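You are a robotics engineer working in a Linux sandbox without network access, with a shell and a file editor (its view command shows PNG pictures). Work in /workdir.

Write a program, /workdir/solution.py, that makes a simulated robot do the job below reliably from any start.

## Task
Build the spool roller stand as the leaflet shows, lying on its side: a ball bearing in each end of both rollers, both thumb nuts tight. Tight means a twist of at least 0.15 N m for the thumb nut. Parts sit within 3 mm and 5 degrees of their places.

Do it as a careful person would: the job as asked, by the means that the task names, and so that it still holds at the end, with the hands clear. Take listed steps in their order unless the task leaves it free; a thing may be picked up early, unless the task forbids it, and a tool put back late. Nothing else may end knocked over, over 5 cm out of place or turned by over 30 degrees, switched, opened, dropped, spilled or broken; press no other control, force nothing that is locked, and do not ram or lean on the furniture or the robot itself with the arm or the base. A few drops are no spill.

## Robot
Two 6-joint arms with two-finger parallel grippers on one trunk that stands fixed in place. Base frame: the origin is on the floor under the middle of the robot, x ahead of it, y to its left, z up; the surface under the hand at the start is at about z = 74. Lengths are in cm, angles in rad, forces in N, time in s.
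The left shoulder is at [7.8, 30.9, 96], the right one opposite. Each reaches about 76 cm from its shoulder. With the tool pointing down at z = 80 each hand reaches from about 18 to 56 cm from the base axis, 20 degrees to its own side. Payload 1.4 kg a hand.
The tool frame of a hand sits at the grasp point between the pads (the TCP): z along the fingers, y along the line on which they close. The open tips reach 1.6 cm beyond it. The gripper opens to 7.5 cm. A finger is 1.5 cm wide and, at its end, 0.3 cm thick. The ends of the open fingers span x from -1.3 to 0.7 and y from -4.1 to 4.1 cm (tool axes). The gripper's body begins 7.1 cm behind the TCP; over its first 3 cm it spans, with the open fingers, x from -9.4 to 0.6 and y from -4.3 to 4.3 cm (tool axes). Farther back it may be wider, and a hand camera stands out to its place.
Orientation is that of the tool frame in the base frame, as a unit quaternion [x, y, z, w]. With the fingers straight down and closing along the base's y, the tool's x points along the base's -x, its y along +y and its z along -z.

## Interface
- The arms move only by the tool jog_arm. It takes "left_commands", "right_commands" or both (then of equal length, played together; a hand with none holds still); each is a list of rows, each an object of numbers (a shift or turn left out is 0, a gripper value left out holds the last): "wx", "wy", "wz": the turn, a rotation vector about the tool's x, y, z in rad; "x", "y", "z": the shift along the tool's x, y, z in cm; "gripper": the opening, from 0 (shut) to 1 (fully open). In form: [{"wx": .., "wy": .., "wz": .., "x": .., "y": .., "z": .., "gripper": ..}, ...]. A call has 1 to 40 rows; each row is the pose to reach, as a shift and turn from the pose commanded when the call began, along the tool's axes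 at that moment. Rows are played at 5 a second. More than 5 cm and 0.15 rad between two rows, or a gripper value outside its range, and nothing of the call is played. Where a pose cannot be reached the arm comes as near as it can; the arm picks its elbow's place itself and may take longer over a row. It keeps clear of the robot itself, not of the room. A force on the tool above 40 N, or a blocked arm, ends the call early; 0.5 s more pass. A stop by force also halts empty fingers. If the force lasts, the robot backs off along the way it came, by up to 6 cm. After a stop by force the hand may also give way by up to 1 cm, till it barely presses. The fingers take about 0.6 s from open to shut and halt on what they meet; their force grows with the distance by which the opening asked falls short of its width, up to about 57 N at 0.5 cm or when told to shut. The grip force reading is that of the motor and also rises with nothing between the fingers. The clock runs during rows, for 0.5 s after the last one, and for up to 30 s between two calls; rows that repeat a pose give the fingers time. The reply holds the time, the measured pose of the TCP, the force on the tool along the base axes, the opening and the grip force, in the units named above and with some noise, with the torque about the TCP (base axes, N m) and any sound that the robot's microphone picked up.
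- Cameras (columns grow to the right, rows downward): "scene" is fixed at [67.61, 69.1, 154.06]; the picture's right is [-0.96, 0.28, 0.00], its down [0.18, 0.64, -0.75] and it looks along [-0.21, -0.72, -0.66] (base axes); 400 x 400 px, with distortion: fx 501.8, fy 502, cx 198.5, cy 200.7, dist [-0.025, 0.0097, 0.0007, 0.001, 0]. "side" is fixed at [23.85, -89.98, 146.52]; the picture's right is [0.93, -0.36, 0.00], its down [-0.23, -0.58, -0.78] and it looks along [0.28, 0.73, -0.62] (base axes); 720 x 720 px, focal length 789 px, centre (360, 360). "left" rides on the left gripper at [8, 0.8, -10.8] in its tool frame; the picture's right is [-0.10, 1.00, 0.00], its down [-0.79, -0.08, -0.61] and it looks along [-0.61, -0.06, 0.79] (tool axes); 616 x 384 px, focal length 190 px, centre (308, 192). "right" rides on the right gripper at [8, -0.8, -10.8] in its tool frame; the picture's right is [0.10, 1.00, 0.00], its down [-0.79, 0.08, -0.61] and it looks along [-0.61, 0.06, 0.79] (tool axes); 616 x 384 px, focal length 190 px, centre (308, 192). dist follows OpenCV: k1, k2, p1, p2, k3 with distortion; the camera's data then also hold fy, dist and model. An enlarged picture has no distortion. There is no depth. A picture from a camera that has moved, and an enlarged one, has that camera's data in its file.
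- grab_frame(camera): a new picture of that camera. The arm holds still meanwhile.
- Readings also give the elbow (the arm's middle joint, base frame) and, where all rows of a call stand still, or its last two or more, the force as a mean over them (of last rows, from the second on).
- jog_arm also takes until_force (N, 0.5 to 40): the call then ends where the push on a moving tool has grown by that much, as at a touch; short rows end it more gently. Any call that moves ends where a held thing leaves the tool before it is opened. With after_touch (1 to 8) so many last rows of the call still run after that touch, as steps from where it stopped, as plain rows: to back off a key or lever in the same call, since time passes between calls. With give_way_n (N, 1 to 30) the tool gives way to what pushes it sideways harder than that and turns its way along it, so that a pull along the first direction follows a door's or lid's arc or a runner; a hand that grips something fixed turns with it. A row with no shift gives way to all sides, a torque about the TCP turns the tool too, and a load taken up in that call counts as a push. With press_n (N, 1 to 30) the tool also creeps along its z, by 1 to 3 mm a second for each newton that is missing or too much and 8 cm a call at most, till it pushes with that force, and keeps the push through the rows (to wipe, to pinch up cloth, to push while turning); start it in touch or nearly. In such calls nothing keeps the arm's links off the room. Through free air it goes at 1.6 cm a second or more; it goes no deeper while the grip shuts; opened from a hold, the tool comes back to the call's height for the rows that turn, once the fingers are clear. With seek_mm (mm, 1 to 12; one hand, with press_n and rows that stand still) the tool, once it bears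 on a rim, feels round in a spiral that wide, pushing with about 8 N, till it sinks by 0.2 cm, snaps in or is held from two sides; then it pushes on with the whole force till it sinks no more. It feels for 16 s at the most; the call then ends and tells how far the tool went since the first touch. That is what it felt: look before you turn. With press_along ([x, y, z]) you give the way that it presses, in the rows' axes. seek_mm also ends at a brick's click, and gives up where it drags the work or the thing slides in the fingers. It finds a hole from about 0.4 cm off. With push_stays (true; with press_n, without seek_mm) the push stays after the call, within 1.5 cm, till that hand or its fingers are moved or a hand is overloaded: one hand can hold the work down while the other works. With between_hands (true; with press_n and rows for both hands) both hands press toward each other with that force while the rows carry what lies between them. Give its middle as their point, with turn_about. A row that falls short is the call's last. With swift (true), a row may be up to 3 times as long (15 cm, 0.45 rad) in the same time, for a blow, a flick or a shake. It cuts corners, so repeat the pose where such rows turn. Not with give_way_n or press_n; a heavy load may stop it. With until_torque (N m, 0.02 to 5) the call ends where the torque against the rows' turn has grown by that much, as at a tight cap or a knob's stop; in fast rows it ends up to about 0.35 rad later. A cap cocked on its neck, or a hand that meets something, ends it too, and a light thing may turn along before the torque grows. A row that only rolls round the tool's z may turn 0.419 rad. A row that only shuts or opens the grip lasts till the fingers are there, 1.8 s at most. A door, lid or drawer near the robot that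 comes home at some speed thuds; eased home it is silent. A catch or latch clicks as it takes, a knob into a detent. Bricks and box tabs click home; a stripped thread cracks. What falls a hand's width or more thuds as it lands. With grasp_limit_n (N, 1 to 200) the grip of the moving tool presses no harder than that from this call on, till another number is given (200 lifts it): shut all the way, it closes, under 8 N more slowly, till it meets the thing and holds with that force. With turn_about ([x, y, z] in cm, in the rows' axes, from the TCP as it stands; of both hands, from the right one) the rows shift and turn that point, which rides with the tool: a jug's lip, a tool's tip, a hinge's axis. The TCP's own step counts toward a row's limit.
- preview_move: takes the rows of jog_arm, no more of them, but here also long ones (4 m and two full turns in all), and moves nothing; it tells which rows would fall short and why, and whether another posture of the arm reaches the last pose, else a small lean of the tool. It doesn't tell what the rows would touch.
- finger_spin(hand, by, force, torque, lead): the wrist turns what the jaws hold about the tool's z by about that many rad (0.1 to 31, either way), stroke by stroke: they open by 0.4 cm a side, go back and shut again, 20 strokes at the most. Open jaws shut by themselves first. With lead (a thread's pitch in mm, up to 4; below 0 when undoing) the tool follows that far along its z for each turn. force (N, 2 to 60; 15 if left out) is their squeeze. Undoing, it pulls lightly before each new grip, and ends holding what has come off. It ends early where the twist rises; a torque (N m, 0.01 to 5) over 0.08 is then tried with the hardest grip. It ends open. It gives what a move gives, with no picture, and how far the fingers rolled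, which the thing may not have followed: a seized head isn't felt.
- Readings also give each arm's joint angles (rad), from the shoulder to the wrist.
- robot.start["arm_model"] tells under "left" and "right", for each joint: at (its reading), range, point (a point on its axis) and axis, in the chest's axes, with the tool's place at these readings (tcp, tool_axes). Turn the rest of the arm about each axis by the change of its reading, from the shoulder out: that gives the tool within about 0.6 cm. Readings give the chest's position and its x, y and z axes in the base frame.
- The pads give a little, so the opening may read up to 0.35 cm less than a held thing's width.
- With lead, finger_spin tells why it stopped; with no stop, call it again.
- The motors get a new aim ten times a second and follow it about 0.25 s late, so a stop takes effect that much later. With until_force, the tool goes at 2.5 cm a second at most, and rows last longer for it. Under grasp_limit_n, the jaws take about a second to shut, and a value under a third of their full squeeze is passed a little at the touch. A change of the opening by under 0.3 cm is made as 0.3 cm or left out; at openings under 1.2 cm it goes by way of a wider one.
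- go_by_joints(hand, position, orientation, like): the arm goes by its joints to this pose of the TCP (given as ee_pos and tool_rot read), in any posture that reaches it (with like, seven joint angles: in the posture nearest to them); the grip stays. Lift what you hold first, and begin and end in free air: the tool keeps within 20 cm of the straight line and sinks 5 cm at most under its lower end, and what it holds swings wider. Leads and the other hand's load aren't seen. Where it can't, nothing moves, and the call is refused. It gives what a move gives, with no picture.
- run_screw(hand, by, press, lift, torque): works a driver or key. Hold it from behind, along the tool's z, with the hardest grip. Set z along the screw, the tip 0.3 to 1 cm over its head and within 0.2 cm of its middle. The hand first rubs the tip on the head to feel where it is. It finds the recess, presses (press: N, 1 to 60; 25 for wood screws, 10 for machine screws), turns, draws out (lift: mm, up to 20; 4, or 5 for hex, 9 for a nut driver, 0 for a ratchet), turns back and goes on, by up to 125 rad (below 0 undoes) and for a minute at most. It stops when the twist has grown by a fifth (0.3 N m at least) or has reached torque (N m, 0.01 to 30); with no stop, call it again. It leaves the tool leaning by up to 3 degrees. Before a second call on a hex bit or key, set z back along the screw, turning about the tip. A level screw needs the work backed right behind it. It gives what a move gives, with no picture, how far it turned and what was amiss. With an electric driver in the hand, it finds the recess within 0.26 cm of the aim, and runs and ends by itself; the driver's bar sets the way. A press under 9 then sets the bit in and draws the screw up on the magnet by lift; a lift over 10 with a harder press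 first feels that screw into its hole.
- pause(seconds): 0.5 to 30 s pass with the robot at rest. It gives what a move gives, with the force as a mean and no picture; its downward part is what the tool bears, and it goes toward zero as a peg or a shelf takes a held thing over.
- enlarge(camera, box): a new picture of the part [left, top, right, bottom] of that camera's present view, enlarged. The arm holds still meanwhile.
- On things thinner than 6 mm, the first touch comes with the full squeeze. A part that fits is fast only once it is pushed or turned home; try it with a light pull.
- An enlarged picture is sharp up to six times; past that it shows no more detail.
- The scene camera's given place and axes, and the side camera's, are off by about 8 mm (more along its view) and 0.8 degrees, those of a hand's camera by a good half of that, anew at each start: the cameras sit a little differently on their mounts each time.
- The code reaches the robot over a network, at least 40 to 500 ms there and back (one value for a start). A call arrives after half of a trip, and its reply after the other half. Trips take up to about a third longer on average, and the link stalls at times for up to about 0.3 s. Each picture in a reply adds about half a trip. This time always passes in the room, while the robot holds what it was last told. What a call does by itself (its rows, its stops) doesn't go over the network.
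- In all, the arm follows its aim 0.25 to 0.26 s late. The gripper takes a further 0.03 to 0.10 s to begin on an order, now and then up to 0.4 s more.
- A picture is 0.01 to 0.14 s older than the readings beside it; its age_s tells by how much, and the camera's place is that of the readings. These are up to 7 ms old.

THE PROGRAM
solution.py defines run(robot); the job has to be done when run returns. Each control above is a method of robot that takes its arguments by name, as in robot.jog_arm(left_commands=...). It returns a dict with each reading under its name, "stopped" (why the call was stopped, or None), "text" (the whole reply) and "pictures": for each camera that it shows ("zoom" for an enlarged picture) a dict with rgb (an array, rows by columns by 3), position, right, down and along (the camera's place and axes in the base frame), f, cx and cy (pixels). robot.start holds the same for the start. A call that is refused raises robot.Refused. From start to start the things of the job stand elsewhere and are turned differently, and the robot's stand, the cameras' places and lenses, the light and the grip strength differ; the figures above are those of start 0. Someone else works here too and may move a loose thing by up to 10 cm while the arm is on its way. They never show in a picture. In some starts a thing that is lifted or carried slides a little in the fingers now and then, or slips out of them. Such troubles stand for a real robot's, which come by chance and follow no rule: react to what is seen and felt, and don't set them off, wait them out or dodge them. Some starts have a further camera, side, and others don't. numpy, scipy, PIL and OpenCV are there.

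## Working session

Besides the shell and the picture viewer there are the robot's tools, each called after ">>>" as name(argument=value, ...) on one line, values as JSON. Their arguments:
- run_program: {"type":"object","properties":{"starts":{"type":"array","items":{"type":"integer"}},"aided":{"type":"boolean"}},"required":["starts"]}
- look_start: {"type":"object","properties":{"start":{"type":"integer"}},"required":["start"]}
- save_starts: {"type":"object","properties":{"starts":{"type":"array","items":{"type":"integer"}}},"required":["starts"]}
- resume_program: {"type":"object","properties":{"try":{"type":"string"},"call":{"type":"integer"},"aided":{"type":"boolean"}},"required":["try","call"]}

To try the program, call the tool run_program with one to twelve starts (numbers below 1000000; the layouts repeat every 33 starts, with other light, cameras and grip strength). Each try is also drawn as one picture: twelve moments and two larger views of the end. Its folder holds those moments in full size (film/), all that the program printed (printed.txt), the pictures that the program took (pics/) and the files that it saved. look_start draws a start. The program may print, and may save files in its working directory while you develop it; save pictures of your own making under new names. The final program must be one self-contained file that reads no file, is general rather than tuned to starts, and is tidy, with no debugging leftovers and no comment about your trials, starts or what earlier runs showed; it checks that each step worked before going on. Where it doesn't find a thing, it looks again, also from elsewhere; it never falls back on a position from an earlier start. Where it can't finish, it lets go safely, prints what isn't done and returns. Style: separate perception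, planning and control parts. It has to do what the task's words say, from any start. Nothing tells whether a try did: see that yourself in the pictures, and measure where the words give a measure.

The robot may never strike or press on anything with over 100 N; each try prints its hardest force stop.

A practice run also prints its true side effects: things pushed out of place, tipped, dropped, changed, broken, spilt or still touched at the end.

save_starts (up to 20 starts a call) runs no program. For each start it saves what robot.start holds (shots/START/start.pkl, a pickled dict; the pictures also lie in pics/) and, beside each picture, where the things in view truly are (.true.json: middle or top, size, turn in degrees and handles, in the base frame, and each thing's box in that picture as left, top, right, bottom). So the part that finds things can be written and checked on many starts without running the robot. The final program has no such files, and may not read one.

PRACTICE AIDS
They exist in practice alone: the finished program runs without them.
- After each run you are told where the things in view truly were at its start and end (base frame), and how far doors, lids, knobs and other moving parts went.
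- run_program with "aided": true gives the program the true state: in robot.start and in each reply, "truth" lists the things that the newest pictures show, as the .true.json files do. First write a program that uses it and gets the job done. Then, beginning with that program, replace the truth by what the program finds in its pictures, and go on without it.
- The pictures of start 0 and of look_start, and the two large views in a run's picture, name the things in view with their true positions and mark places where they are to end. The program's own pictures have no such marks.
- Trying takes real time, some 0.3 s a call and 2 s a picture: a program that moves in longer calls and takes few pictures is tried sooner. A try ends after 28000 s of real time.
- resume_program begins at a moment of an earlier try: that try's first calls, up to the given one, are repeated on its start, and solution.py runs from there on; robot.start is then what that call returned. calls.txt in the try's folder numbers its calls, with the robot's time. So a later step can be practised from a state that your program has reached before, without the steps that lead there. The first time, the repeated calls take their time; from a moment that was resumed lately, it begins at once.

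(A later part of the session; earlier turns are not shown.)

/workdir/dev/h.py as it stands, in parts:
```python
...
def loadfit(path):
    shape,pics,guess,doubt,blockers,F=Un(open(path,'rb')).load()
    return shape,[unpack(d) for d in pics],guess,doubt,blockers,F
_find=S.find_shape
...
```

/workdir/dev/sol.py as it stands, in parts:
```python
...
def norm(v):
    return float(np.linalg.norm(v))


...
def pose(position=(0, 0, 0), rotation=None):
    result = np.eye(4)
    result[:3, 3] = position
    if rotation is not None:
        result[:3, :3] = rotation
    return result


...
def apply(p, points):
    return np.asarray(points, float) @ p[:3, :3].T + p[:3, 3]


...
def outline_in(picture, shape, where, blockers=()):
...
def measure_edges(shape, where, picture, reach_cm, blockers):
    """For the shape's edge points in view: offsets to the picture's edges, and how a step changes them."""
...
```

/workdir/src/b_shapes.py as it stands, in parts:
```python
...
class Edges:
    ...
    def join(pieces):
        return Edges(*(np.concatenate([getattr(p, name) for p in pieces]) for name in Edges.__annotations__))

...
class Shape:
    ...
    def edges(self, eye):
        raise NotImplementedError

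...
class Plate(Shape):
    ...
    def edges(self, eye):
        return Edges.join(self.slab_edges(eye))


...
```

```bash
cd /workdir && for a in "11 2" "11 4" "22 8" "14 4" "19 4" "23 8"; do set -- $a; echo "== $a"; W=90 dev/lg 30 $1 $2 $2 | grep -E "offset|lowered|on stand" | awk '/lowered/{ if(p) print p; p=""; print; k=1; next} k{print; k=0; next} {p=$0}' | grep -vE "lowered (3.75|10.55|2.00)" | head -12; done
```

```text
== 11 2
   offset [77] [-0.01 -0.9 96.09 0.36 0.2 0.49]
   lowered 8.50 [0.85 -0.92 89.91 0.42 0.09 0.63] F[-0.4, 0.9, 12.3] w2.05
   offset [80] [0.64 -0.53 90.92 0.34 0.25 0.73]
   offset [83] [1.97 0.71 98.36 0.46 -0.25 1.08]
   offset [89] [0.38 -1.03 94.86 0.08 0.11 0.15]
   lowered 8.50 [1.51 -0.79 89.69 -0.01 0.31 0.17] F[0.3, 0.9, 12.6] w2.05
   offset [92] [1.49 -0.96 90.77 -0.02 0.38 0.17]
   offset [95] [1.56 -1.17 99.69 0.12 -0.5 0.17]
   offset [101] [0.34 -0.22 96.12 0.02 0.21 0.13]
   lowered 8.50 [0.2 -0.29 85.75 0.09 0.32 0.12] F[-1.0, 0.0, 0.3] w2.03
   lowered 0.80 [0.78 0.96 8.63 0.07 -0.18 -0.04] F[-0.5, 0.8, 0.8] w2.03
   offset [106] [-1.22 0.38 8.95 -0.01 0.63 -0.12]
== 11 4
   offset [164] [-0.25 -0.5 11.72 0.22 -0.16 -0.47]
   lowered -0.05 [-0.39 1.78 4.63 0.46 -0.08 -0.48] F[-0.8, -0.1, 21.1] w4.08
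   offset [167] [-0.09 0.12 2.06 0.56 -0.06 -0.08]
   lowered -0.10 [0.11 -1.13 -2.81 0.34 -0.02 -0.08] F[0.4, 0.5, 2.6] w4.08
   offset [170] [-0.04 -0.26 -1.19 0.87 -0.04 0.11]
== 22 8
   offset [239] [0.22 -0.78 28.38 0.01 0.09 0.08]
   lowered 1.70 [-0.3 -2.25 23.09 0.02 0.07 0.33] F[0.3, -0.9, 15.8] w2.03
   offset [242] [0.52 -1.91 24.1 0.12 0.2 0.08]
   offset [245] [-0.12 -0.94 32. -0.21 0.2 -0.18]
   offset [251] [0.31 0.06 29.08 0.02 0.24 -0.26]
   lowered 1.70 [-0.06 -0. 16.55 -0.14 0.28 -0.26] F[-1.7, 1.0, 1.0] w2.03
   lowered 0.75 [-0.33 0.05 7.73 -0.14 0.28 -0.26] F[0.3, -0.5, 1.1] w2.03
   offset [255] [-0.1 0.35 7.85 0.36 0.56 -0.36]
== 14 4
   offset [146] [-0.56 0.38 8.99 0.05 -0.04 -0.26]
   lowered -0.05 [-0.29 1.74 5.1 0.16 -0.05 -0.25] F[1.6, 0.2, 9.1] w4.09
   offset [149] [-0.72 1.44 6.47 0. -0.01 -0.22]
   offset [152] [0.54 -0.49 15.21 -0.22 -0.05 -0.15]
   offset [158] [-0.61 0.18 9.72 0.05 0.14 -0.22]
   lowered -0.05 [-0.43 -0.55 1.19 -0.18 0.06 -0.19] F[-0.3, 0.6, 1.0] w4.09
   offset [161] [-0.04 -0.47 1.14 0.22 0.02 -0.29]
   lowered -0.10 [0.11 -0.13 -0.17 0.33 0.01 -0.28] F[-1.5, -1.5, 0.7] w4.09
   offset [164] [-0.17 -0.11 0.01 0.22 -0.1 -0.11]
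== 19 4
   offset [138] [0.57 0.12 11.12 -0.02 0.23 0.2]
   lowered -0.05 [-1.12 1.59 4.88 0.1 0.46 0.16] F[-1.1, -0.4, 16.1] w4.08
   offset [141] [-0.26 1.02 6.17 -0.05 0.38 0.18]
   offset [144] [0.09 -0.25 12.43 0.05 0.55 0.07]
   offset [150] [-0.14 0.22 11.64 -0.17 0.32 -0.]
   lowered -0.05 [0.18 0.15 0.67 -0.28 0.21 0.02] F[0.0, -0.1, 1.3] w4.08
   lowered -0.10 [-0.1 0.25 -0.42 -0.28 0.32 0.01] F[0.0, -1.7, 2.2] w4.08
   offset [154] [0.25 0.13 -0.52 0.1 0.29 -0.05]
== 23 8
   offset [340] [0.41 -0.34 26.51 0.4 -0.6 0.25]
   lowered 1.70 [0.97 -0.81 21.07 0.5 -0.64 0.14] F[1.0, -1.0, 9.4] w2.07
   offset [343] [0.76 -0.62 21.47 0.79 -0.88 0.14]
   offset [346] [2.3 1.66 31.93 0.82 -0.93 0.1]
   offset [349] [-0.23 0.57 30.22 0.02 -0.18 0.37]
   lowered 1.70 [-0.17 -0.16 20.47 0.14 -0.22 0.36] F[3.8, -2.9, 14.1] w2.04
   offset [352] [-0.27 0.02 21.31 0.15 -0.19 0.32]
   offset [355] [1.21 2.08 30.82 -0.09 -0.04 0.31]
   offset [358] [-0.41 -0.01 26.27 -0.03 0.03 0.32]
   lowered 1.70 [-0.03 0.19 20.52 0.16 -0.17 0.31] F[3.8, -3.1, 10.6] w2.04
   offset [361] [-0.19 0.12 21.4 0.2 -0.11 0.25]
   offset [364] [0.73 1.5 32.87 -0.14 0.17 0.22]
```

```bash
cd /workdir && cat > dev/t_roll.py <<'EOF'
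import h as H, sol as S, numpy as np, sys, cv2, glob
for f in sys.argv[1:]:
    shape,pics,guess,doubt,bl,F0=H.loadfit(f)
    if shape is not S.ROLLER: continue
    P=pics[-1]; o=S.outline_in(P,shape,F0.pose,bl); m=S.measure_edges(shape,F0.pose,P,.15,bl)
    r=np.linalg.norm(o.edges.points[:,:2],axis=1); z=o.edges.points[:,2]; off=m[0]/o.scale*10
    side=np.sign((S.apply(F0.pose,o.edges.points)-F0.pose[:3,3])@P.pose[:3,0])
    out=[]
    for n,k in (('flankL',(abs(r-1.5)<.05)&(side<0)),('flankR',(abs(r-1.5)<.05)&(side>0)),('mouth',r<1.3),('low',(r>1.8)&(z<1)),('top',(r>1.8)&(z>6))):
        kk=k&m[1]; out.append(f"{n} {kk.sum()}/{k.sum()} {np.median(off[kk]) if kk.any() else 0:.2f}±{off[kk].std() if kk.any() else 0:.2f}")
    F=H._find(shape,pics,guess,doubt,bl)
    print(f[-14:],F0.matched.sum(),len(F0.matched),'->',F.matched.sum(),'%.0f'%o.scale,' '.join(out))
EOF
python3 dev/t_roll.py runs/030_start19/f/{204,205,213,214,220,227,234}.pkl runs/030_start20/f/{151,152}.pkl; sed -n '/^def flanks/,/^def box_outline/p;/^class Edges/,/^def circle/p;/^class Shape/,/^class Plate/p' src/b_shapes.py; W=170 dev/lg 30 19 6 6 f | grep -E "TROUBLE|fit.*roller" | tail -14
```

```text
rt19/f/204.pkl 94 163 -> 95 42 flankL 11/27 -1.40±0.62 flankR 24/27 -0.06±0.49 mouth 40/40 -0.86±0.51 low 42/43 -0.03±0.14 top 26/26 0.03±0.45
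rt19/f/205.pkl 93 163 -> 92 39 flankL 10/27 -1.42±0.62 flankR 23/27 -0.06±0.51 mouth 40/40 -0.15±0.52 low 43/43 -0.04±0.16 top 26/26 0.04±0.44
rt19/f/213.pkl 89 185 -> 85 41 flankL 23/27 -0.36±0.36 flankR 23/27 -0.24±0.39 mouth 40/40 -0.16±0.60 low 43/43 -0.02±0.27 top 48/48 0.20±0.24
rt19/f/214.pkl 107 185 -> 112 34 flankL 23/27 -0.52±0.35 flankR 24/27 -0.10±0.52 mouth 40/40 -0.10±0.49 low 43/43 -0.04±0.26 top 48/48 0.11±0.34
rt19/f/220.pkl 99 186 -> 98 41 flankL 23/27 -0.24±0.40 flankR 23/27 -0.41±0.39 mouth 40/40 -0.77±0.34 low 43/43 -0.01±0.24 top 49/49 0.01±0.15
rt19/f/227.pkl 104 186 -> 102 40 flankL 23/27 -0.22±0.41 flankR 23/27 -0.44±0.39 mouth 40/40 -0.80±0.31 low 43/43 0.01±0.26 top 49/49 0.00±0.10
rt19/f/234.pkl 85 186 -> 88 41 flankL 23/27 -0.29±0.40 flankR 23/27 -0.33±0.39 mouth 40/40 -0.59±0.40 low 43/43 -0.01±0.23 top 49/49 0.02±0.13
rt20/f/151.pkl 77 172 -> 79 35 flankL 26/31 -0.05±0.29 flankR 31/31 0.36±0.73 mouth 40/40 -0.24±0.39 low 43/43 -0.05±0.28 top 5/27 -1.18±0.97
rt20/f/152.pkl 88 172 -> 106 35 flankL 27/31 -0.06±0.35 flankR 29/31 -0.15±0.57 mouth 40/40 -0.10±0.49 low 43/43 -0.06±0.36 top 4/27 -0.55±0.99
class Edges:
    """Points on edges, with the way the edge runs and the way a colour channel rises across it."""
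    points: np.ndarray
    tangents: np.ndarray
    rising: np.ndarray
    channels: np.ndarray
    weights: np.ndarray
    play: np.ndarray              # how far a loose part may have the edge out of place

    @staticmethod
    def of(points, tangents, rising, channel, weight=1.0):
        count = len(points)
        return Edges(points, np.broadcast_to(tangents, (count, 3)), np.broadcast_to(rising, (count, 3)),
                     np.full(count, CHANNEL_INDEX[channel]), np.full(count, float(weight)), np.zeros(count))

    @staticmethod
    def join(pieces):
        return Edges(*(np.concatenate([getattr(p, name) for p in pieces]) for name in Edges.__annotations__))

    def subset(self, keep):
        return Edges(*(getattr(self, name)[keep] for name in Edges.__annotations__))

    def moved(self, where):
        turn = where[:3, :3].T
        return replace(self, points=apply(where, self.points), tangents=self.tangents @ turn, rising=self.rising @ turn)


@dataclass
class Block:
    """A convex solid: the planes of its faces, and points spread over its skin."""
    normals: np.ndarray
    offsets: np.ndarray
    skin: np.ndarray

    @staticmethod
    def box(low, high):
        grid = np.array(list(itertools.product(*(spaced(a, b) for a, b in zip(low, high)))))
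        skin = grid[np.any(np.isclose(grid, low) | np.isclose(grid, high), axis=1)]
        return Block(np.vstack([np.eye(3), -np.eye(3)]), np.r_[high, -np.asarray(low, float)], skin)

    @staticmethod
    def column(radius, bottom, top, centre=(0, 0), sides=16):
        normals = radial(np.arange(sides) * 2 * np.pi / sides)
        offsets = normals[:, :2] @ centre + radius * np.cos(np.pi / sides)
        skin = np.vstack([circle(radius, z, centre, int(6 + 8 * radius))[0] for z in spaced(bottom, top)])
        return Block(np.vstack([normals, UP, -UP]), np.r_[offsets, top, -bottom], skin)

    @staticmethod
    def hull(corners):
        planes = np.unique(ConvexHull(corners).equations.round(6), axis=0)
        return Block(planes[:, :3], -planes[:, 3], np.array(corners, float))

    def grown(self, margin):
        return Block(self.normals, self.offsets + margin, self.skin)

    def moved(self, where):
        normals = self.normals @ where[:3, :3].T
        return Block(normals, self.offsets + normals @ where[:3, 3], apply(where, self.skin))

    def distance(self, points):
        """A lower bound of each point's distance, below zero inside."""
        return (points @ self.normals.T - self.offsets).max(-1)

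    def blocks(self, eye, points):
        """Whether the solid lies between the eye and each point."""
        room = self.offsets - 0.015 - self.normals @ eye
        rate = (points - eye) @ self.normals.T
        share = room / np.where(np.abs(rate) < 1e-9, 1e-9, rate)
        enter = np.where(rate < 0, share, 0).max(-1)
        leave = np.where(rate >= 0, share, 1).min(-1)
        return enter < leave


def spaced(low, high, spacing=0.7):
    return np.linspace(low, high, 1 + int(np.ceil((high - low) / spacing)))


def radial(angles):
    return np.stack([np.cos(angles), np.sin(angles), np.zeros_like(angles)], -1)


def circle(radius, height, centre=(0, 0), count=48):
def flanks(eye, radius, bottom, top, channel, centre=(0, 0), sign=1, weight=1.0, spacing=0.2):
    """The two lines along which an upright cylinder ends for the eye."""
    away = eye[:2] - centre
    bearing, spread = np.arctan2(away[1], away[0]), np.arccos(min(1.0, radius / max(norm(away), 1e-6)))
    heights = np.linspace(bottom, top, max(3, int((top - bottom) / spacing)))
    outward = np.repeat(radial(np.array([bearing - spread, bearing + spread])), len(heights), axis=0)
    points = outward * radius + [centre[0], centre[1], 0] + np.tile(heights, 2)[:, None] * UP
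    return Edges.of(points, UP, -sign * outward, channel, weight).subset(np.full(len(points), spread > 0.5))


def box_outline(eye, low, high, channel, skip=None, spacing=0.15):
class Shape:
    """What all parts have: solids, the edges that an eye sees, and the turns that leave them the same."""
    name: str
    height: float
    solids: list
    rests = (0.0,)                # heights above the bench at which it may be found
    symmetry = np.pi              # the smallest turn that changes nothing; 0 for a round part
    play = 0.08                   # how far it may be out of place on the stand
    fit_error = (0.015, 0.002)    # how well its edges can give its place and its attitude
    depth_error = 0.002           # and its distance from the eye, as a share of it
    inner = np.eye(4)             # the part's pose in these axes

    @property
    def part(self):
        return self

    def edges(self, eye):
        raise NotImplementedError

    def pieces(self, where):
        """The parts that it consists of, each with its pose."""
        return [(self.part, where @ self.inner)]

    def skin(self):
        return np.vstack([solid.skin for solid in self.solids])

    def solids_at(self, where, margin=0.0):
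        return [solid.grown(margin).moved(where) for solid in self.solids]

    def against_background(self, eye, edges, solids):
        behind = edges.points + unit(edges.points - eye) * 30
        covered = np.zeros(len(behind), bool)
        for solid in solids:
            covered |= solid.blocks(eye, behind)
        return edges.subset(~covered)


class Plate(Shape):
   fit 223 [366] roller 127/172 at [41.98 38.18 74.2] d [-0.49 -0.15 0.2] [0.1 -0. -0.02] sd [1.06 1.03 0.63]
   fit 224 [367] roller 136/172 at [42.01 38.18 74.01] d [-0.52 -0.15 0.01] [0.09 0.02 -0.02] sd [1.06 1.03 0.63]
   fit 225 [369] roller 140/180 at [42. 38.19 74.02] d [-0.03 0.01 0.02] [-0.02 0. -0.01] sd [0.25 0.21 0.18]
   fit 226 [371] roller 132/182 at [42.01 38.13 73.94] d [-0.03 0.06 -0.06] [0.05 0.28 0.] sd [0.26 0.24 0.15]
   fit 227 [374] roller 104/186 at [42.07 38.18 73.81] d [-0.14 -0.04 -0.19] [-0.07 0.26 0.01] sd [0.18 0.15 0.14]
   fit 228 [375] roller 87/186 at [42.08 38.19 73.77] d [-0.15 -0.04 -0.23] [-0.02 0.14 0.02] sd [0.57 0.54 0.19]
  TROUBLE [375] Missing the roller is not where it was < locate reach_for pick fetch
   fit 230 [385] roller 139/171 at [41.94 38.17 74.17] d [-0.95 -0.11 0.17] [-0. -0.14 -0.04] sd [1.06 1.03 0.63]
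   fit 231 [386] roller 139/171 at [42. 38.17 74.03] d [-1.01 -0.1 0.03] [-0. -0. -0.04] sd [1.06 1.03 0.63]
   fit 232 [388] roller 144/180 at [41.95 38.14 74.] d [-0.01 0.03 -0.01] [0.03 -0.01 -0.01] sd [0.25 0.21 0.18]
   fit 233 [390] roller 137/184 at [41.93 38.26 73.96] d [0. -0.1 -0.04] [-0.03 0.21 0.02] sd [0.27 0.24 0.15]
   fit 234 [393] roller 85/186 at [42.06 38.16 73.84] d [-0.18 0.08 -0.16] [-0.06 0.28 -0.06] sd [0.17 0.14 0.14]
   fit 235 [394] roller 91/186 at [42.07 38.16 73.81] d [-0.19 0.08 -0.18] [0. 0.25 0.01] sd [0.56 0.54 0.19]
  TROUBLE [394] Missing the roller is not where it was < locate reach_for pick fetch
```

```bash
cd /workdir; wc -l src/*.py
```

```text
   114 src/a_base.py
   407 src/b_shapes.py
    91 src/b_zchain.py
   257 src/c_vision.py
   196 src/d_belief.py
   245 src/e_eye.py
   402 src/f_plan.py
    97 src/g_arm.py
   120 src/h_cell.py
   155 src/i_scout.py
   269 src/j_fitter.py
   142 src/k_nuts.py
    72 src/l_job.py
  2567 total
```

```bash
cd /workdir; cat src/a_base.py src/b_shapes.py src/b_zchain.py
```

```text
"""Builds the spool roller stand with two soft arms that are guided by their hand cameras.

The file has five parts: geometry, perception, planning, control and the job itself.
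Lengths are in cm, angles in rad, and poses are 4 x 4 matrices.
"""
import collections
import contextlib
import functools
import itertools
from dataclasses import dataclass, field, replace

import cv2
import numpy as np
from scipy.linalg import block_diag
from scipy.spatial import ConvexHull
from scipy.spatial.transform import Rotation
from scipy.stats import siegelslopes

# ======================================================================================
# Geometry
# ======================================================================================

UP = np.array([0.0, 0.0, 1.0])
HANDS = ("left", "right")
SIDES = {"left": 1, "right": -1}
OTHER = {"left": "right", "right": "left"}
DEG = np.pi / 180


def unit(v):
    v = np.asarray(v, float)
    return v / np.maximum(np.linalg.norm(v, axis=-1, keepdims=True), 1e-12)


def norm(v):
    return float(np.linalg.norm(v))


def wrap(angle, period=2 * np.pi):
    return (angle + period / 2) % period - period / 2


def rot(vector):
    return cv2.Rodrigues(np.asarray(vector, float))[0]


def rot_z(angle):
    return rot([0.0, 0.0, angle])


def rot_vector(matrix):
    return Rotation.from_matrix(matrix).as_rotvec()


def nearest_rotation(matrix):
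    return Rotation.from_matrix(matrix).as_matrix()


def turn_between(a, b):
    """The smallest rotation that takes direction a to direction b."""
    a, b = unit(a), unit(b)
    axis = np.cross(a, b)
    return rot(unit(axis) * np.arctan2(norm(axis), a @ b))


def angle_between(a, b):
    return float(np.arccos(np.clip(unit(a) @ unit(b), -1, 1)))


def pose(position=(0, 0, 0), rotation=None):
    result = np.eye(4)
    result[:3, 3] = position
    if rotation is not None:
        result[:3, :3] = rotation
    return result


def inv(p):
    return pose(-p[:3, :3].T @ p[:3, 3], p[:3, :3].T)


def apply(p, points):
    return np.asarray(points, float) @ p[:3, :3].T + p[:3, 3]


def shifted(p, shift):
    return pose(p[:3, 3] + shift, p[:3, :3])


def difference(a, b):
    """Shift and turn from pose a to pose b, in the axes of a."""
    step = inv(a) @ b
    return np.r_[step[:3, 3], rot_vector(step[:3, :3])]


def stepped(p, step):
    return p @ pose(step[:3], rot(step[3:]))


def blend(a, b, share):
    return stepped(a, difference(a, b) * share)


def heading(p):
    return float(np.arctan2(p[1, 0], p[0, 0]))


def lean(p):
    return angle_between(p[:3, 2], UP)


def upright(p):
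    """The same pose with its z axis turned to the vertical."""
    return pose(p[:3, 3], turn_between(p[:3, 2], UP) @ p[:3, :3])


# ======================================================================================
# Geometry: the shapes of the parts, each with its origin in the middle of its underside
# ======================================================================================

TOP, BOTTOM = (0, 90), (0, -90)


@dataclass
class Edges:
    """Points on edges, with the way the edge runs and the way a colour channel rises across it."""
    points: np.ndarray
    tangents: np.ndarray
    rising: np.ndarray
    channels: np.ndarray
    weights: np.ndarray
    play: np.ndarray              # how far a loose part may have the edge out of place

    @staticmethod
    def of(points, tangents, rising, channel, weight=1.0):
        count = len(points)
        return Edges(points, np.broadcast_to(tangents, (count, 3)), np.broadcast_to(rising, (count, 3)),
                     np.full(count, CHANNEL_INDEX[channel]), np.full(count, float(weight)), np.zeros(count))

    @staticmethod
    def join(pieces):
        return Edges(*(np.concatenate([getattr(p, name) for p in pieces]) for name in Edges.__annotations__))

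    def subset(self, keep):
        return Edges(*(getattr(self, name)[keep] for name in Edges.__annotations__))

    def moved(self, where):
        turn = where[:3, :3].T
        return replace(self, points=apply(where, self.points), tangents=self.tangents @ turn, rising=self.rising @ turn)


@dataclass
class Block:
    """A convex solid: the planes of its faces, and points spread over its skin."""
    normals: np.ndarray
    offsets: np.ndarray
    skin: np.ndarray

    @staticmethod
    def box(low, high):
        grid = np.array(list(itertools.product(*(spaced(a, b) for a, b in zip(low, high)))))
        skin = grid[np.any(np.isclose(grid, low) | np.isclose(grid, high), axis=1)]
        return Block(np.vstack([np.eye(3), -np.eye(3)]), np.r_[high, -np.asarray(low, float)], skin)

    @staticmethod
    def column(radius, bottom, top, centre=(0, 0), sides=16):
        normals = radial(np.arange(sides) * 2 * np.pi / sides)
        offsets = normals[:, :2] @ centre + radius * np.cos(np.pi / sides)
        skin = np.vstack([circle(radius, z, centre, int(6 + 8 * radius))[0] for z in spaced(bottom, top)])
        return Block(np.vstack([normals, UP, -UP]), np.r_[offsets, top, -bottom], skin)

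    @staticmethod
    def hull(corners):
        planes = np.unique(ConvexHull(corners).equations.round(6), axis=0)
        return Block(planes[:, :3], -planes[:, 3], np.array(corners, float))

    def grown(self, margin):
        return Block(self.normals, self.offsets + margin, self.skin)

    def moved(self, where):
        normals = self.normals @ where[:3, :3].T
        return Block(normals, self.offsets + normals @ where[:3, 3], apply(where, self.skin))

    def distance(self, points):
        """A lower bound of each point's distance, below zero inside."""
        return (points @ self.normals.T - self.offsets).max(-1)

    def blocks(self, eye, points):
        """Whether the solid lies between the eye and each point."""
        room = self.offsets - 0.015 - self.normals @ eye
        rate = (points - eye) @ self.normals.T
        share = room / np.where(np.abs(rate) < 1e-9, 1e-9, rate)
        enter = np.where(rate < 0, share, 0).max(-1)
        leave = np.where(rate >= 0, share, 1).min(-1)
        return enter < leave


def spaced(low, high, spacing=0.7):
    return np.linspace(low, high, 1 + int(np.ceil((high - low) / spacing)))


def radial(angles):
    return np.stack([np.cos(angles), np.sin(angles), np.zeros_like(angles)], -1)


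def circle(radius, height, centre=(0, 0), count=48):
    """A level circle as its points and their outward directions."""
    outward = radial((np.arange(count) + 0.5) * 2 * np.pi / count)
    return outward * radius + [centre[0], centre[1], height], outward


def rectangle(half_x, half_y, height, corner=0.1, spacing=0.25):
    """The straight sides of a level rectangle as their points and outward directions."""
    points, outward = [], []
    for axis, sign in itertools.product((0, 1), (-1, 1)):
        half = (half_x, half_y)
        reach = half[1 - axis] - corner
        side = np.full((max(3, int(2 * reach / spacing)), 3), float(height))
        side[:, axis], side[:, 1 - axis] = sign * half[axis], np.linspace(-reach, reach, len(side))
        points.append(side)
        outward.append(np.tile(sign * np.eye(3)[axis], (len(side), 1)))
    return np.vstack(points), np.vstack(outward)


def facing(eye, points, normals):
    return np.einsum("ni,ni->n", unit(eye - points), np.broadcast_to(normals, points.shape))


def marking(eye, outline, channel, inward=True, weight=1.0, face=UP):
    """An outline on a level face, across which the channel rises inward or outward."""
    points, outward = outline
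    edges = Edges.of(points, np.cross(UP, outward), -outward if inward else outward, channel, weight)
    return edges.subset(facing(eye, points, face) > 0.1)


def rim(eye, outline, slopes, channel, sign=1, weight=1.0):
    """Those parts of a rim that stand out against what lies behind.

    slopes tells how many degrees the normals of the rim's two faces point above the level.
    """
    points, outward = outline
    first, second = (outward * np.cos(s * DEG) + UP * np.sin(s * DEG) for s in slopes)
    edges = Edges.of(points, np.cross(UP, outward), -sign * unit(first + second), channel, weight)
    return edges.subset(facing(eye, points, first) * facing(eye, points, second) < 0)


def flanks(eye, radius, bottom, top, channel, centre=(0, 0), sign=1, weight=1.0, spacing=0.2):
    """The two lines along which an upright cylinder ends for the eye."""
    away = eye[:2] - centre
    bearing, spread = np.arctan2(away[1], away[0]), np.arccos(min(1.0, radius / max(norm(away), 1e-6)))
    heights = np.linspace(bottom, top, max(3, int((top - bottom) / spacing)))
    outward = np.repeat(radial(np.array([bearing - spread, bearing + spread])), len(heights), axis=0)
    points = outward * radius + [centre[0], centre[1], 0] + np.tile(heights, 2)[:, None] * UP
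    return Edges.of(points, UP, -sign * outward, channel, weight).subset(np.full(len(points), spread > 0.5))


def box_outline(eye, low, high, channel, skip=None, spacing=0.15):
    """The silhouette of a box, without the edges of the face whose normal is skip."""
    pieces = []
    for axis, signs in itertools.product(range(3), itertools.product((-1, 1), repeat=2)):
        others = [k for k in range(3) if k != axis]
        normals = [sign * np.eye(3)[k] for k, sign in zip(others, signs)]
        if skip is not None and any(n @ skip > 0.5 for n in normals):
            continue
        points = np.zeros((max(2, int((high[axis] - low[axis]) / spacing)), 3))
        points[:, axis] = np.linspace(low[axis] + 0.12, high[axis] - 0.12, len(points))
        for k, sign in zip(others, signs):
            points[:, k] = high[k] if sign > 0 else low[k]
        edges = Edges.of(points, np.eye(3)[axis], -normals[0] - normals[1], channel)
        pieces.append(edges.subset(facing(eye, points, normals[0]) * facing(eye, points, normals[1]) < 0))
    return Edges.join(pieces)


class Shape:
    """What all parts have: solids, the edges that an eye sees, and the turns that leave them the same."""
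    name: str
    height: float
    solids: list
    rests = (0.0,)                # heights above the bench at which it may be found
    symmetry = np.pi              # the smallest turn that changes nothing; 0 for a round part
    play = 0.08                   # how far it may be out of place on the stand
    fit_error = (0.015, 0.002)    # how well its edges can give its place and its attitude
    depth_error = 0.002           # and its distance from the eye, as a share of it
    inner = np.eye(4)             # the part's pose in these axes

    @property
    def part(self):
        return self

    def edges(self, eye):
        raise NotImplementedError

    def pieces(self, where):
        """The parts that it consists of, each with its pose."""
        return [(self.part, where @ self.inner)]

    def skin(self):
        return np.vstack([solid.skin for solid in self.solids])

    def solids_at(self, where, margin=0.0):
        return [solid.grown(margin).moved(where) for solid in self.solids]

    def against_background(self, eye, edges, solids):
        behind = edges.points + unit(edges.points - eye) * 30
        covered = np.zeros(len(behind), bool)
        for solid in solids:
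            covered |= solid.blocks(eye, behind)
        return edges.subset(~covered)


class Plate(Shape):
    """What the two plates have in common."""
    name, height, rests = "plate", 0.8, (0.6,)
    length, width, thickness = 15.0, 5.0, 0.8
    slot = (3.07, 0.87)
    pitch = 5.2                   # from the middle to each axle
    axles = ((-pitch, 0.0), (pitch, 0.0))
    solids = [Block.box((-7.5, -2.5, 0), (7.5, 2.5, 0.8))]

    def slab_edges(self, eye):
        top, bottom = (rectangle(self.length / 2, self.width / 2, z, 0.6) for z in (self.thickness, 0))
        slot = rectangle(self.slot[0] / 2, self.slot[1] / 2, self.thickness, 0.12, 0.15)
        return [rim(eye, top, TOP, "orange"), rim(eye, bottom, BOTTOM, "orange", weight=0.6),
                marking(eye, slot, "bright", inward=False)]

    def edges(self, eye):
        return Edges.join(self.slab_edges(eye))


class SidePlate(Plate):
    name, rests, play = "side plate", (1.2, 0.0), 0.04
    hole_radius, seat = 0.436, 8.5

    def edges(self, eye):
        holes = [marking(eye, circle(self.hole_radius, self.height, c, 16), "bright", False) for c in self.axles]
        return Edges.join(self.slab_edges(eye) + holes)


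class AxlePlate(Plate):
    name, height, rests = "axle plate", 10.15, (0.0,)
    thread, radius, chamfer, flat = 8.6, 0.4, 0.13, 0.305
    solids = Plate.solids + [Block.column(0.38, 0.8, 10.0, c) for c in Plate.axles]

    def tip_edges(self, eye, among_greys=False):
        """The axles' tips, which may be lighter or darker than a grey background."""
        channel, shoulder = "any" if among_greys else "steel", self.height - self.chamfer
        pieces = []
        for centre in self.axles:
            top = circle(self.flat if among_greys else self.radius - self.chamfer, self.height, centre, 24)
            pieces += [flanks(eye, self.radius, self.thread + 0.3, shoulder - 0.05, channel, centre, spacing=0.12),
                       rim(eye, circle(self.radius, shoulder, centre, 32), (0, 45), channel),
                       marking(eye, top, channel) if among_greys else rim(eye, top, (45, 90), channel)]
        return pieces

    def edges(self, eye):
        return Edges.join(self.slab_edges(eye) + self.tip_edges(eye))


class Bearing(Shape):
    name, height, rests, symmetry, play = "bearing", 0.7, (1.6, 0.0), 0, 0.03
    fit_error, depth_error = (0.03, 0.015), 0.012
    radius = 1.1
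    seal = (0.617, 0.933)
    solids = [Block.column(1.1, 0, 0.7)]

    def edges(self, eye):
        return Edges.join([marking(eye, circle(self.seal[1], self.height), "red"),
                           marking(eye, circle(self.seal[0], self.height, count=32), "red", inward=False)])


class Roller(Shape):
    name, height, symmetry = "roller", 7.4, 0
    fit_error, depth_error = (0.03, 0.004), 0.005
    radius, flange_radius, flange, mouth = 1.5, 1.9, 0.3, 1.2
    solids = [Block.column(1.5, 0, 7.4), Block.column(1.9, 0, 0.3), Block.column(1.9, 7.1, 7.4)]

    def edges(self, eye):
        pieces = [flanks(eye, self.radius, self.flange + 0.2, self.height - self.flange - 0.2, "pale"),
                  marking(eye, circle(self.mouth, self.height, count=40), "bright", inward=False)]
        for bottom in (0, self.height - self.flange):
            for z, face in ((bottom, BOTTOM), (bottom + self.flange, TOP)):
                edges = rim(eye, circle(self.flange_radius, z, count=64), face, "pale")
                pieces.append(self.against_background(eye, edges, self.solids[:1]))
        return Edges.join(pieces)


class Brace(Shape):
    name, height, rests = "cross brace", 9.1, (0.5,)
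    fit_error, depth_error = (0.03, 0.006), 0.005
    width, thickness = 4.2, 0.8
    tab_width, tab = 3.0, 0.7
    solids = [Block.box((-2.1, -0.4, 0.7), (2.1, 0.4, 8.4)), Block.box((-1.5, -0.4, 0.1), (1.5, 0.4, 9.0))]

    def edges(self, eye):
        x, y, tab_x = self.width / 2, self.thickness / 2, self.tab_width / 2
        edges = Edges.join([box_outline(eye, (-x, -y, self.tab), (x, y, self.height - self.tab), "blue"),
                            box_outline(eye, (-tab_x, -y, self.height - self.tab), (tab_x, y, self.height - 0.08),
                                        "blue", skip=-UP)])
        return self.against_background(eye, edges, [solid.grown(-0.05) for solid in self.solids])


class Nut(Shape):
    name, height, symmetry = "thumb nut", 1.4, 0
    fit_error, depth_error = (0.04, 0.02), 0.01
    radius, boss, bore = 1.4, 0.4, 0.43
    start, seat, lead = 10.05, 9.3, 0.125      # heights on the stand at which its thread takes and ends
    solids = [Block.column(1.4, 0.4, 1.4), Block.column(0.7, 0, 0.4)]

    def edges(self, eye):
        return Edges.join([rim(eye, circle(self.radius, self.height, count=64), TOP, "dark"),
                           rim(eye, circle(self.radius, self.boss, count=64), BOTTOM, "dark"),
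                           flanks(eye, self.radius + 0.03, self.boss + 0.1, self.height - 0.1, "dark", weight=0.5),
                           marking(eye, circle(self.bore, self.height, count=16), "dark")])


class Fallen(Shape):
    """A part that has tipped over by some degrees toward +x."""

    def __init__(self, part, degrees, symmetry):
        self.upright, self.name, self.symmetry = part, part.name, symmetry
        self.fit_error, self.depth_error = part.fit_error, part.depth_error
        rotation = rot([0, degrees * DEG, 0]) @ rot_z(np.pi / 2)
        corners = part.skin() @ rotation.T
        low, high = corners.min(0), corners.max(0)
        self.inner = pose(-np.r_[(low + high)[:2] / 2, low[2]], rotation)
        self.height, self.solids = high[2] - low[2], part.solids_at(self.inner)

    @property
    def part(self):
        return self.upright

    def edges(self, eye):
        return self.part.edges(apply(inv(self.inner), eye)).moved(self.inner)


PLATE, SIDE_PLATE, AXLE_PLATE = Plate(), SidePlate(), AxlePlate()
BEARING, ROLLER, BRACE, NUT = Bearing(), Roller(), Brace(), Nut()
LYING_ROLLER, LYING_BRACE = Fallen(ROLLER, 90, np.pi), Fallen(BRACE, 90, np.pi)
NEEDED = {AXLE_PLATE: 1, SIDE_PLATE: 1, BRACE: 1, ROLLER: 2, NUT: 2, BEARING: 4}


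class Stand(AxlePlate):
    """The axle plate with the parts that are on it so far, each as its shape and its pose on the plate."""

    def __init__(self, parts=()):
        self.parts = list(parts)
        self.solids = AXLE_PLATE.solids + [s for shape, seat in self.parts for s in shape.solids_at(seat)]

    def without(self, shape, seat):
        return Stand(part for part in self.parts if part[0] is not shape or norm(part[1][:3, 3] - seat[:3, 3]) > 2)

    def plus(self, shape, seat):
        return Stand(self.without(shape, seat).parts + [(shape, seat)])

    def has(self, shape, seat=None):
        if seat is None:
            return any(part is shape for part, _ in self.parts)
        return len(self.without(shape, seat).parts) < len(self.parts)

    def pieces(self, where):
        return [(AXLE_PLATE, where)] + [(shape, where @ seat) for shape, seat in self.parts]

    def edges(self, eye):
        pieces = self.slab_edges(eye) + self.tip_edges(eye, self.has(ROLLER) and not self.has(SIDE_PLATE))
        for part in self.parts:
            shape, seat = part
            edges = shape.edges(apply(inv(seat), eye)).moved(seat)
            if shape in (ROLLER, BRACE):
                edges = edges.subset(edges.channels != CHANNEL_INDEX["bright"])
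                behind = [s for other in self.parts if other is not part and other[0] in (ROLLER, BRACE)
                          for s in other[0].solids_at(other[1], 0.15)]
                edges = self.against_background(eye, edges, behind)
            if shape is SIDE_PLATE:
                edges = edges.subset(edges.channels == CHANNEL_INDEX["orange"])
            pieces.append(replace(edges, weights=edges.weights * (0.014 / shape.play) ** 2, play=edges.play + shape.play))
        return Edges.join(pieces)


class FingerOutline(Shape):
    """The fingers as their own camera sees them, dark against the bench; the origin is the TCP."""
    solids = []
    lines = (((0.51, 0.06, 1.45), (0.56, 0.16, 1.45), (0, 0, 1), 3),          # from, to, way out, points
             ((0.54, 0.35, 1.06), (0.55, 0.77, -1.32), (0, 1, 0), 20),
             ((0.59, 1.01, -1.95), (0.61, 1.73, -3.7), (0, 1, 0), 16),
             ((0.32, 0.0, 1.47), (-0.38, 0.0, 1.47), (0, -1, 0), 6),
             ((-0.96, 0.0, 1.12), (-2.85, 0.0, -1.47), (0, -1, 0), 16))

    def __init__(self, opening):
        self.opening = opening

    def edges(self, eye):
        pieces = []
        for side, (first, last, way_out, count) in itertools.product((-1, 1), self.lines):
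            if way_out[1] < 0 and side * eye[1] > self.opening / 2 - 0.3:
                continue
            mirror = np.array([1, side, 1])
            points = (np.linspace(first, last, count) + [0, self.opening / 2, 0]) * mirror
            pieces.append(Edges.of(points, unit(points[-1] - points[0]), way_out * mirror, "bright",
                                   3 if way_out[2] else 1))
        return Edges.join(pieces)


FINGERTIPS = np.array([0.0, 0.0, 1.2])
FINGER_SECTIONS = ((1.6, -0.7, 0.6, 0.3), (-1.5, -3.2, 0.7, 0.8), (-4.7, -8.5, 0.7, 2.2), (-7.1, -9.5, 0.7, 2.8))
GRIPPER_BODY = Block.box((-9.4, -4.6, -14), (0.7, 4.6, -6.8))
HAND_CAMERA = Block.box((0, -2.8, -14), (10.5, 2.8, -8.8))
WRIST = Block.box((-16, -4.5, -28), (0, 4.5, -13))


def finger_corners(section, side):
    z, back, front, thickness = section
    return [(x, side * y, z) for x in (back, front) for y in (0, thickness)]


FINGERS = {side: [Block.hull(finger_corners(a, side) + finger_corners(b, side))
                  for a, b in itertools.pairwise(FINGER_SECTIONS)] for side in (-1, 1)}


def gripper_solids(opening):
    """The fingers and their body, in the tool's axes."""
    return [solid.moved(pose((0, side * opening / 2, 0))) for side in (-1, 1) for solid in FINGERS[side]] + [GRIPPER_BODY]


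# ======================================================================================
# Geometry: the arms
# ======================================================================================

def skew(v):
    return np.cross(np.eye(3), v)


def poses(positions, rotations):
    """Like pose, for any number of them."""
    result = np.zeros(np.shape(rotations)[:-2] + (4, 4))
    result[..., :3, :3], result[..., :3, 3], result[..., 3, 3] = rotations, positions, 1
    return result


class Chain:
    """The kinematics of one arm as its readings describe it; all methods take whole batches."""
    STRAIGHTEST = 0.52            # with a straighter elbow, the joints' friction reads as a force on the tool
    WRIST_STOP = np.pi / 2

    def __init__(self, start, hand):
        model = start["arm_model"][hand]
        chest = pose(start["chest position"], nearest_rotation(np.transpose(start["chest axes"])))
        used = [i for i, (low, high) in enumerate(model["range"]) if high > low]
        self.home = np.array(model["at"])[used]
        self.low, self.high = np.array(model["range"])[used].T
        self.low[2] = self.STRAIGHTEST
        self.points = apply(chest, np.array(model["point"])[used])
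        self.axes = unit(np.array(model["axis"])[used] @ chest[:3, :3].T)
        self.tool = chest @ pose(model["tcp"], nearest_rotation(np.transpose(model["tool_axes"])))
        self.shoulder = self.points[0]
        self.generators = np.zeros((len(used), 4, 4))
        for generator, axis, point in zip(self.generators, self.axes, self.points):
            generator[:3, :3], generator[:3, 3] = skew(axis), np.cross(point, axis)

    def links(self, joints):
        """How each link has moved from its home; the links are the first axis of the result."""
        turns = np.moveaxis(np.asarray(joints) - self.home, -1, 0)[..., None, None]
        steps = [np.eye(4) + np.sin(t) * g + (1 - np.cos(t)) * (g @ g) for t, g in zip(turns, self.generators)]
        return np.array(list(itertools.accumulate(steps, np.matmul)))

    def forward(self, joints):
        return self.links(joints)[-1] @ self.tool

    def motion(self, joints):
        """The tool's pose, and the shift and turn that each joint gives the tool's point."""
        links = self.links(joints)
        tool = links[-1] @ self.tool
        axes = np.einsum("j...ab,jb->j...a", links[..., :3, :3], self.axes)
        points = np.einsum("j...ab,jb->j...a", links[..., :3, :3], self.points) + links[..., :3, 3]
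        return tool, np.moveaxis(np.concatenate([np.cross(axes, tool[..., :3, 3] - points), axes], -1), 0, -1)

    def bearing(self, points):
        away = np.asarray(points)[..., :2] - self.shoulder[:2]
        return np.arctan2(away[..., 1], away[..., 0])

    def seed(self, targets):
        """The home posture, swung round to each target and rolled like it."""
        joints = np.tile(self.home, (len(targets), 1))
        swing = wrap(self.bearing(targets[:, :3, 3]) - self.bearing(self.tool[:3, 3]))
        joints[:, 0] += swing * np.sign(self.axes[0, 2])
        turn = np.swapaxes(self.forward(joints)[:, :3, :3], 1, 2) @ targets[:, :3, :3]
        roll = np.arctan2(turn[:, 1, 0] - turn[:, 0, 1], turn[:, 0, 0] + turn[:, 1, 1])
        joints[:, -1] = wrap(joints[:, -1] + roll * np.sign(self.axes[-1] @ self.tool[:3, 2]))
        return joints

    def inverse(self, targets, seed=None, rounds=25):
        """The joints for each target, whatever their limits, and whether they do reach it."""
        batch = np.reshape(targets, (-1, 4, 4))
        joints = self.seed(batch) if seed is None else np.array(np.broadcast_to(seed, (len(batch), 6)))
        scale = np.array([1, 1, 1, 20, 20, 20])
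        busy = np.arange(len(batch))
        for _ in range(rounds):
            tool, motion = self.motion(joints[busy])
            turn = Rotation.from_matrix(batch[busy, :3, :3] @ np.swapaxes(tool[:, :3, :3], 1, 2)).as_rotvec()
            miss = np.hstack([batch[busy, :3, 3] - tool[:, :3, 3], turn]) * scale
            off = np.abs(miss).max(1) > 1e-3
            busy, miss, motion = busy[off], miss[off], motion[off] * scale[:, None]
            if not len(busy):
                break
            back = np.swapaxes(motion, 1, 2)
            step = np.linalg.solve(back @ motion + 0.3 * np.eye(6), back @ miss[..., None])[..., 0]
            joints[busy] += step / np.maximum(1, np.abs(step).max(1, keepdims=True) / 0.4)
        shape = np.shape(targets)[:-2]
        return joints.reshape(shape + (6,)), ~np.isin(np.arange(len(batch)), busy).reshape(shape)

    def room(self, joints):
        """How far the joint that is nearest to a limit is from it."""
        return np.minimum(joints - self.low, self.high - joints).min(-1)
```

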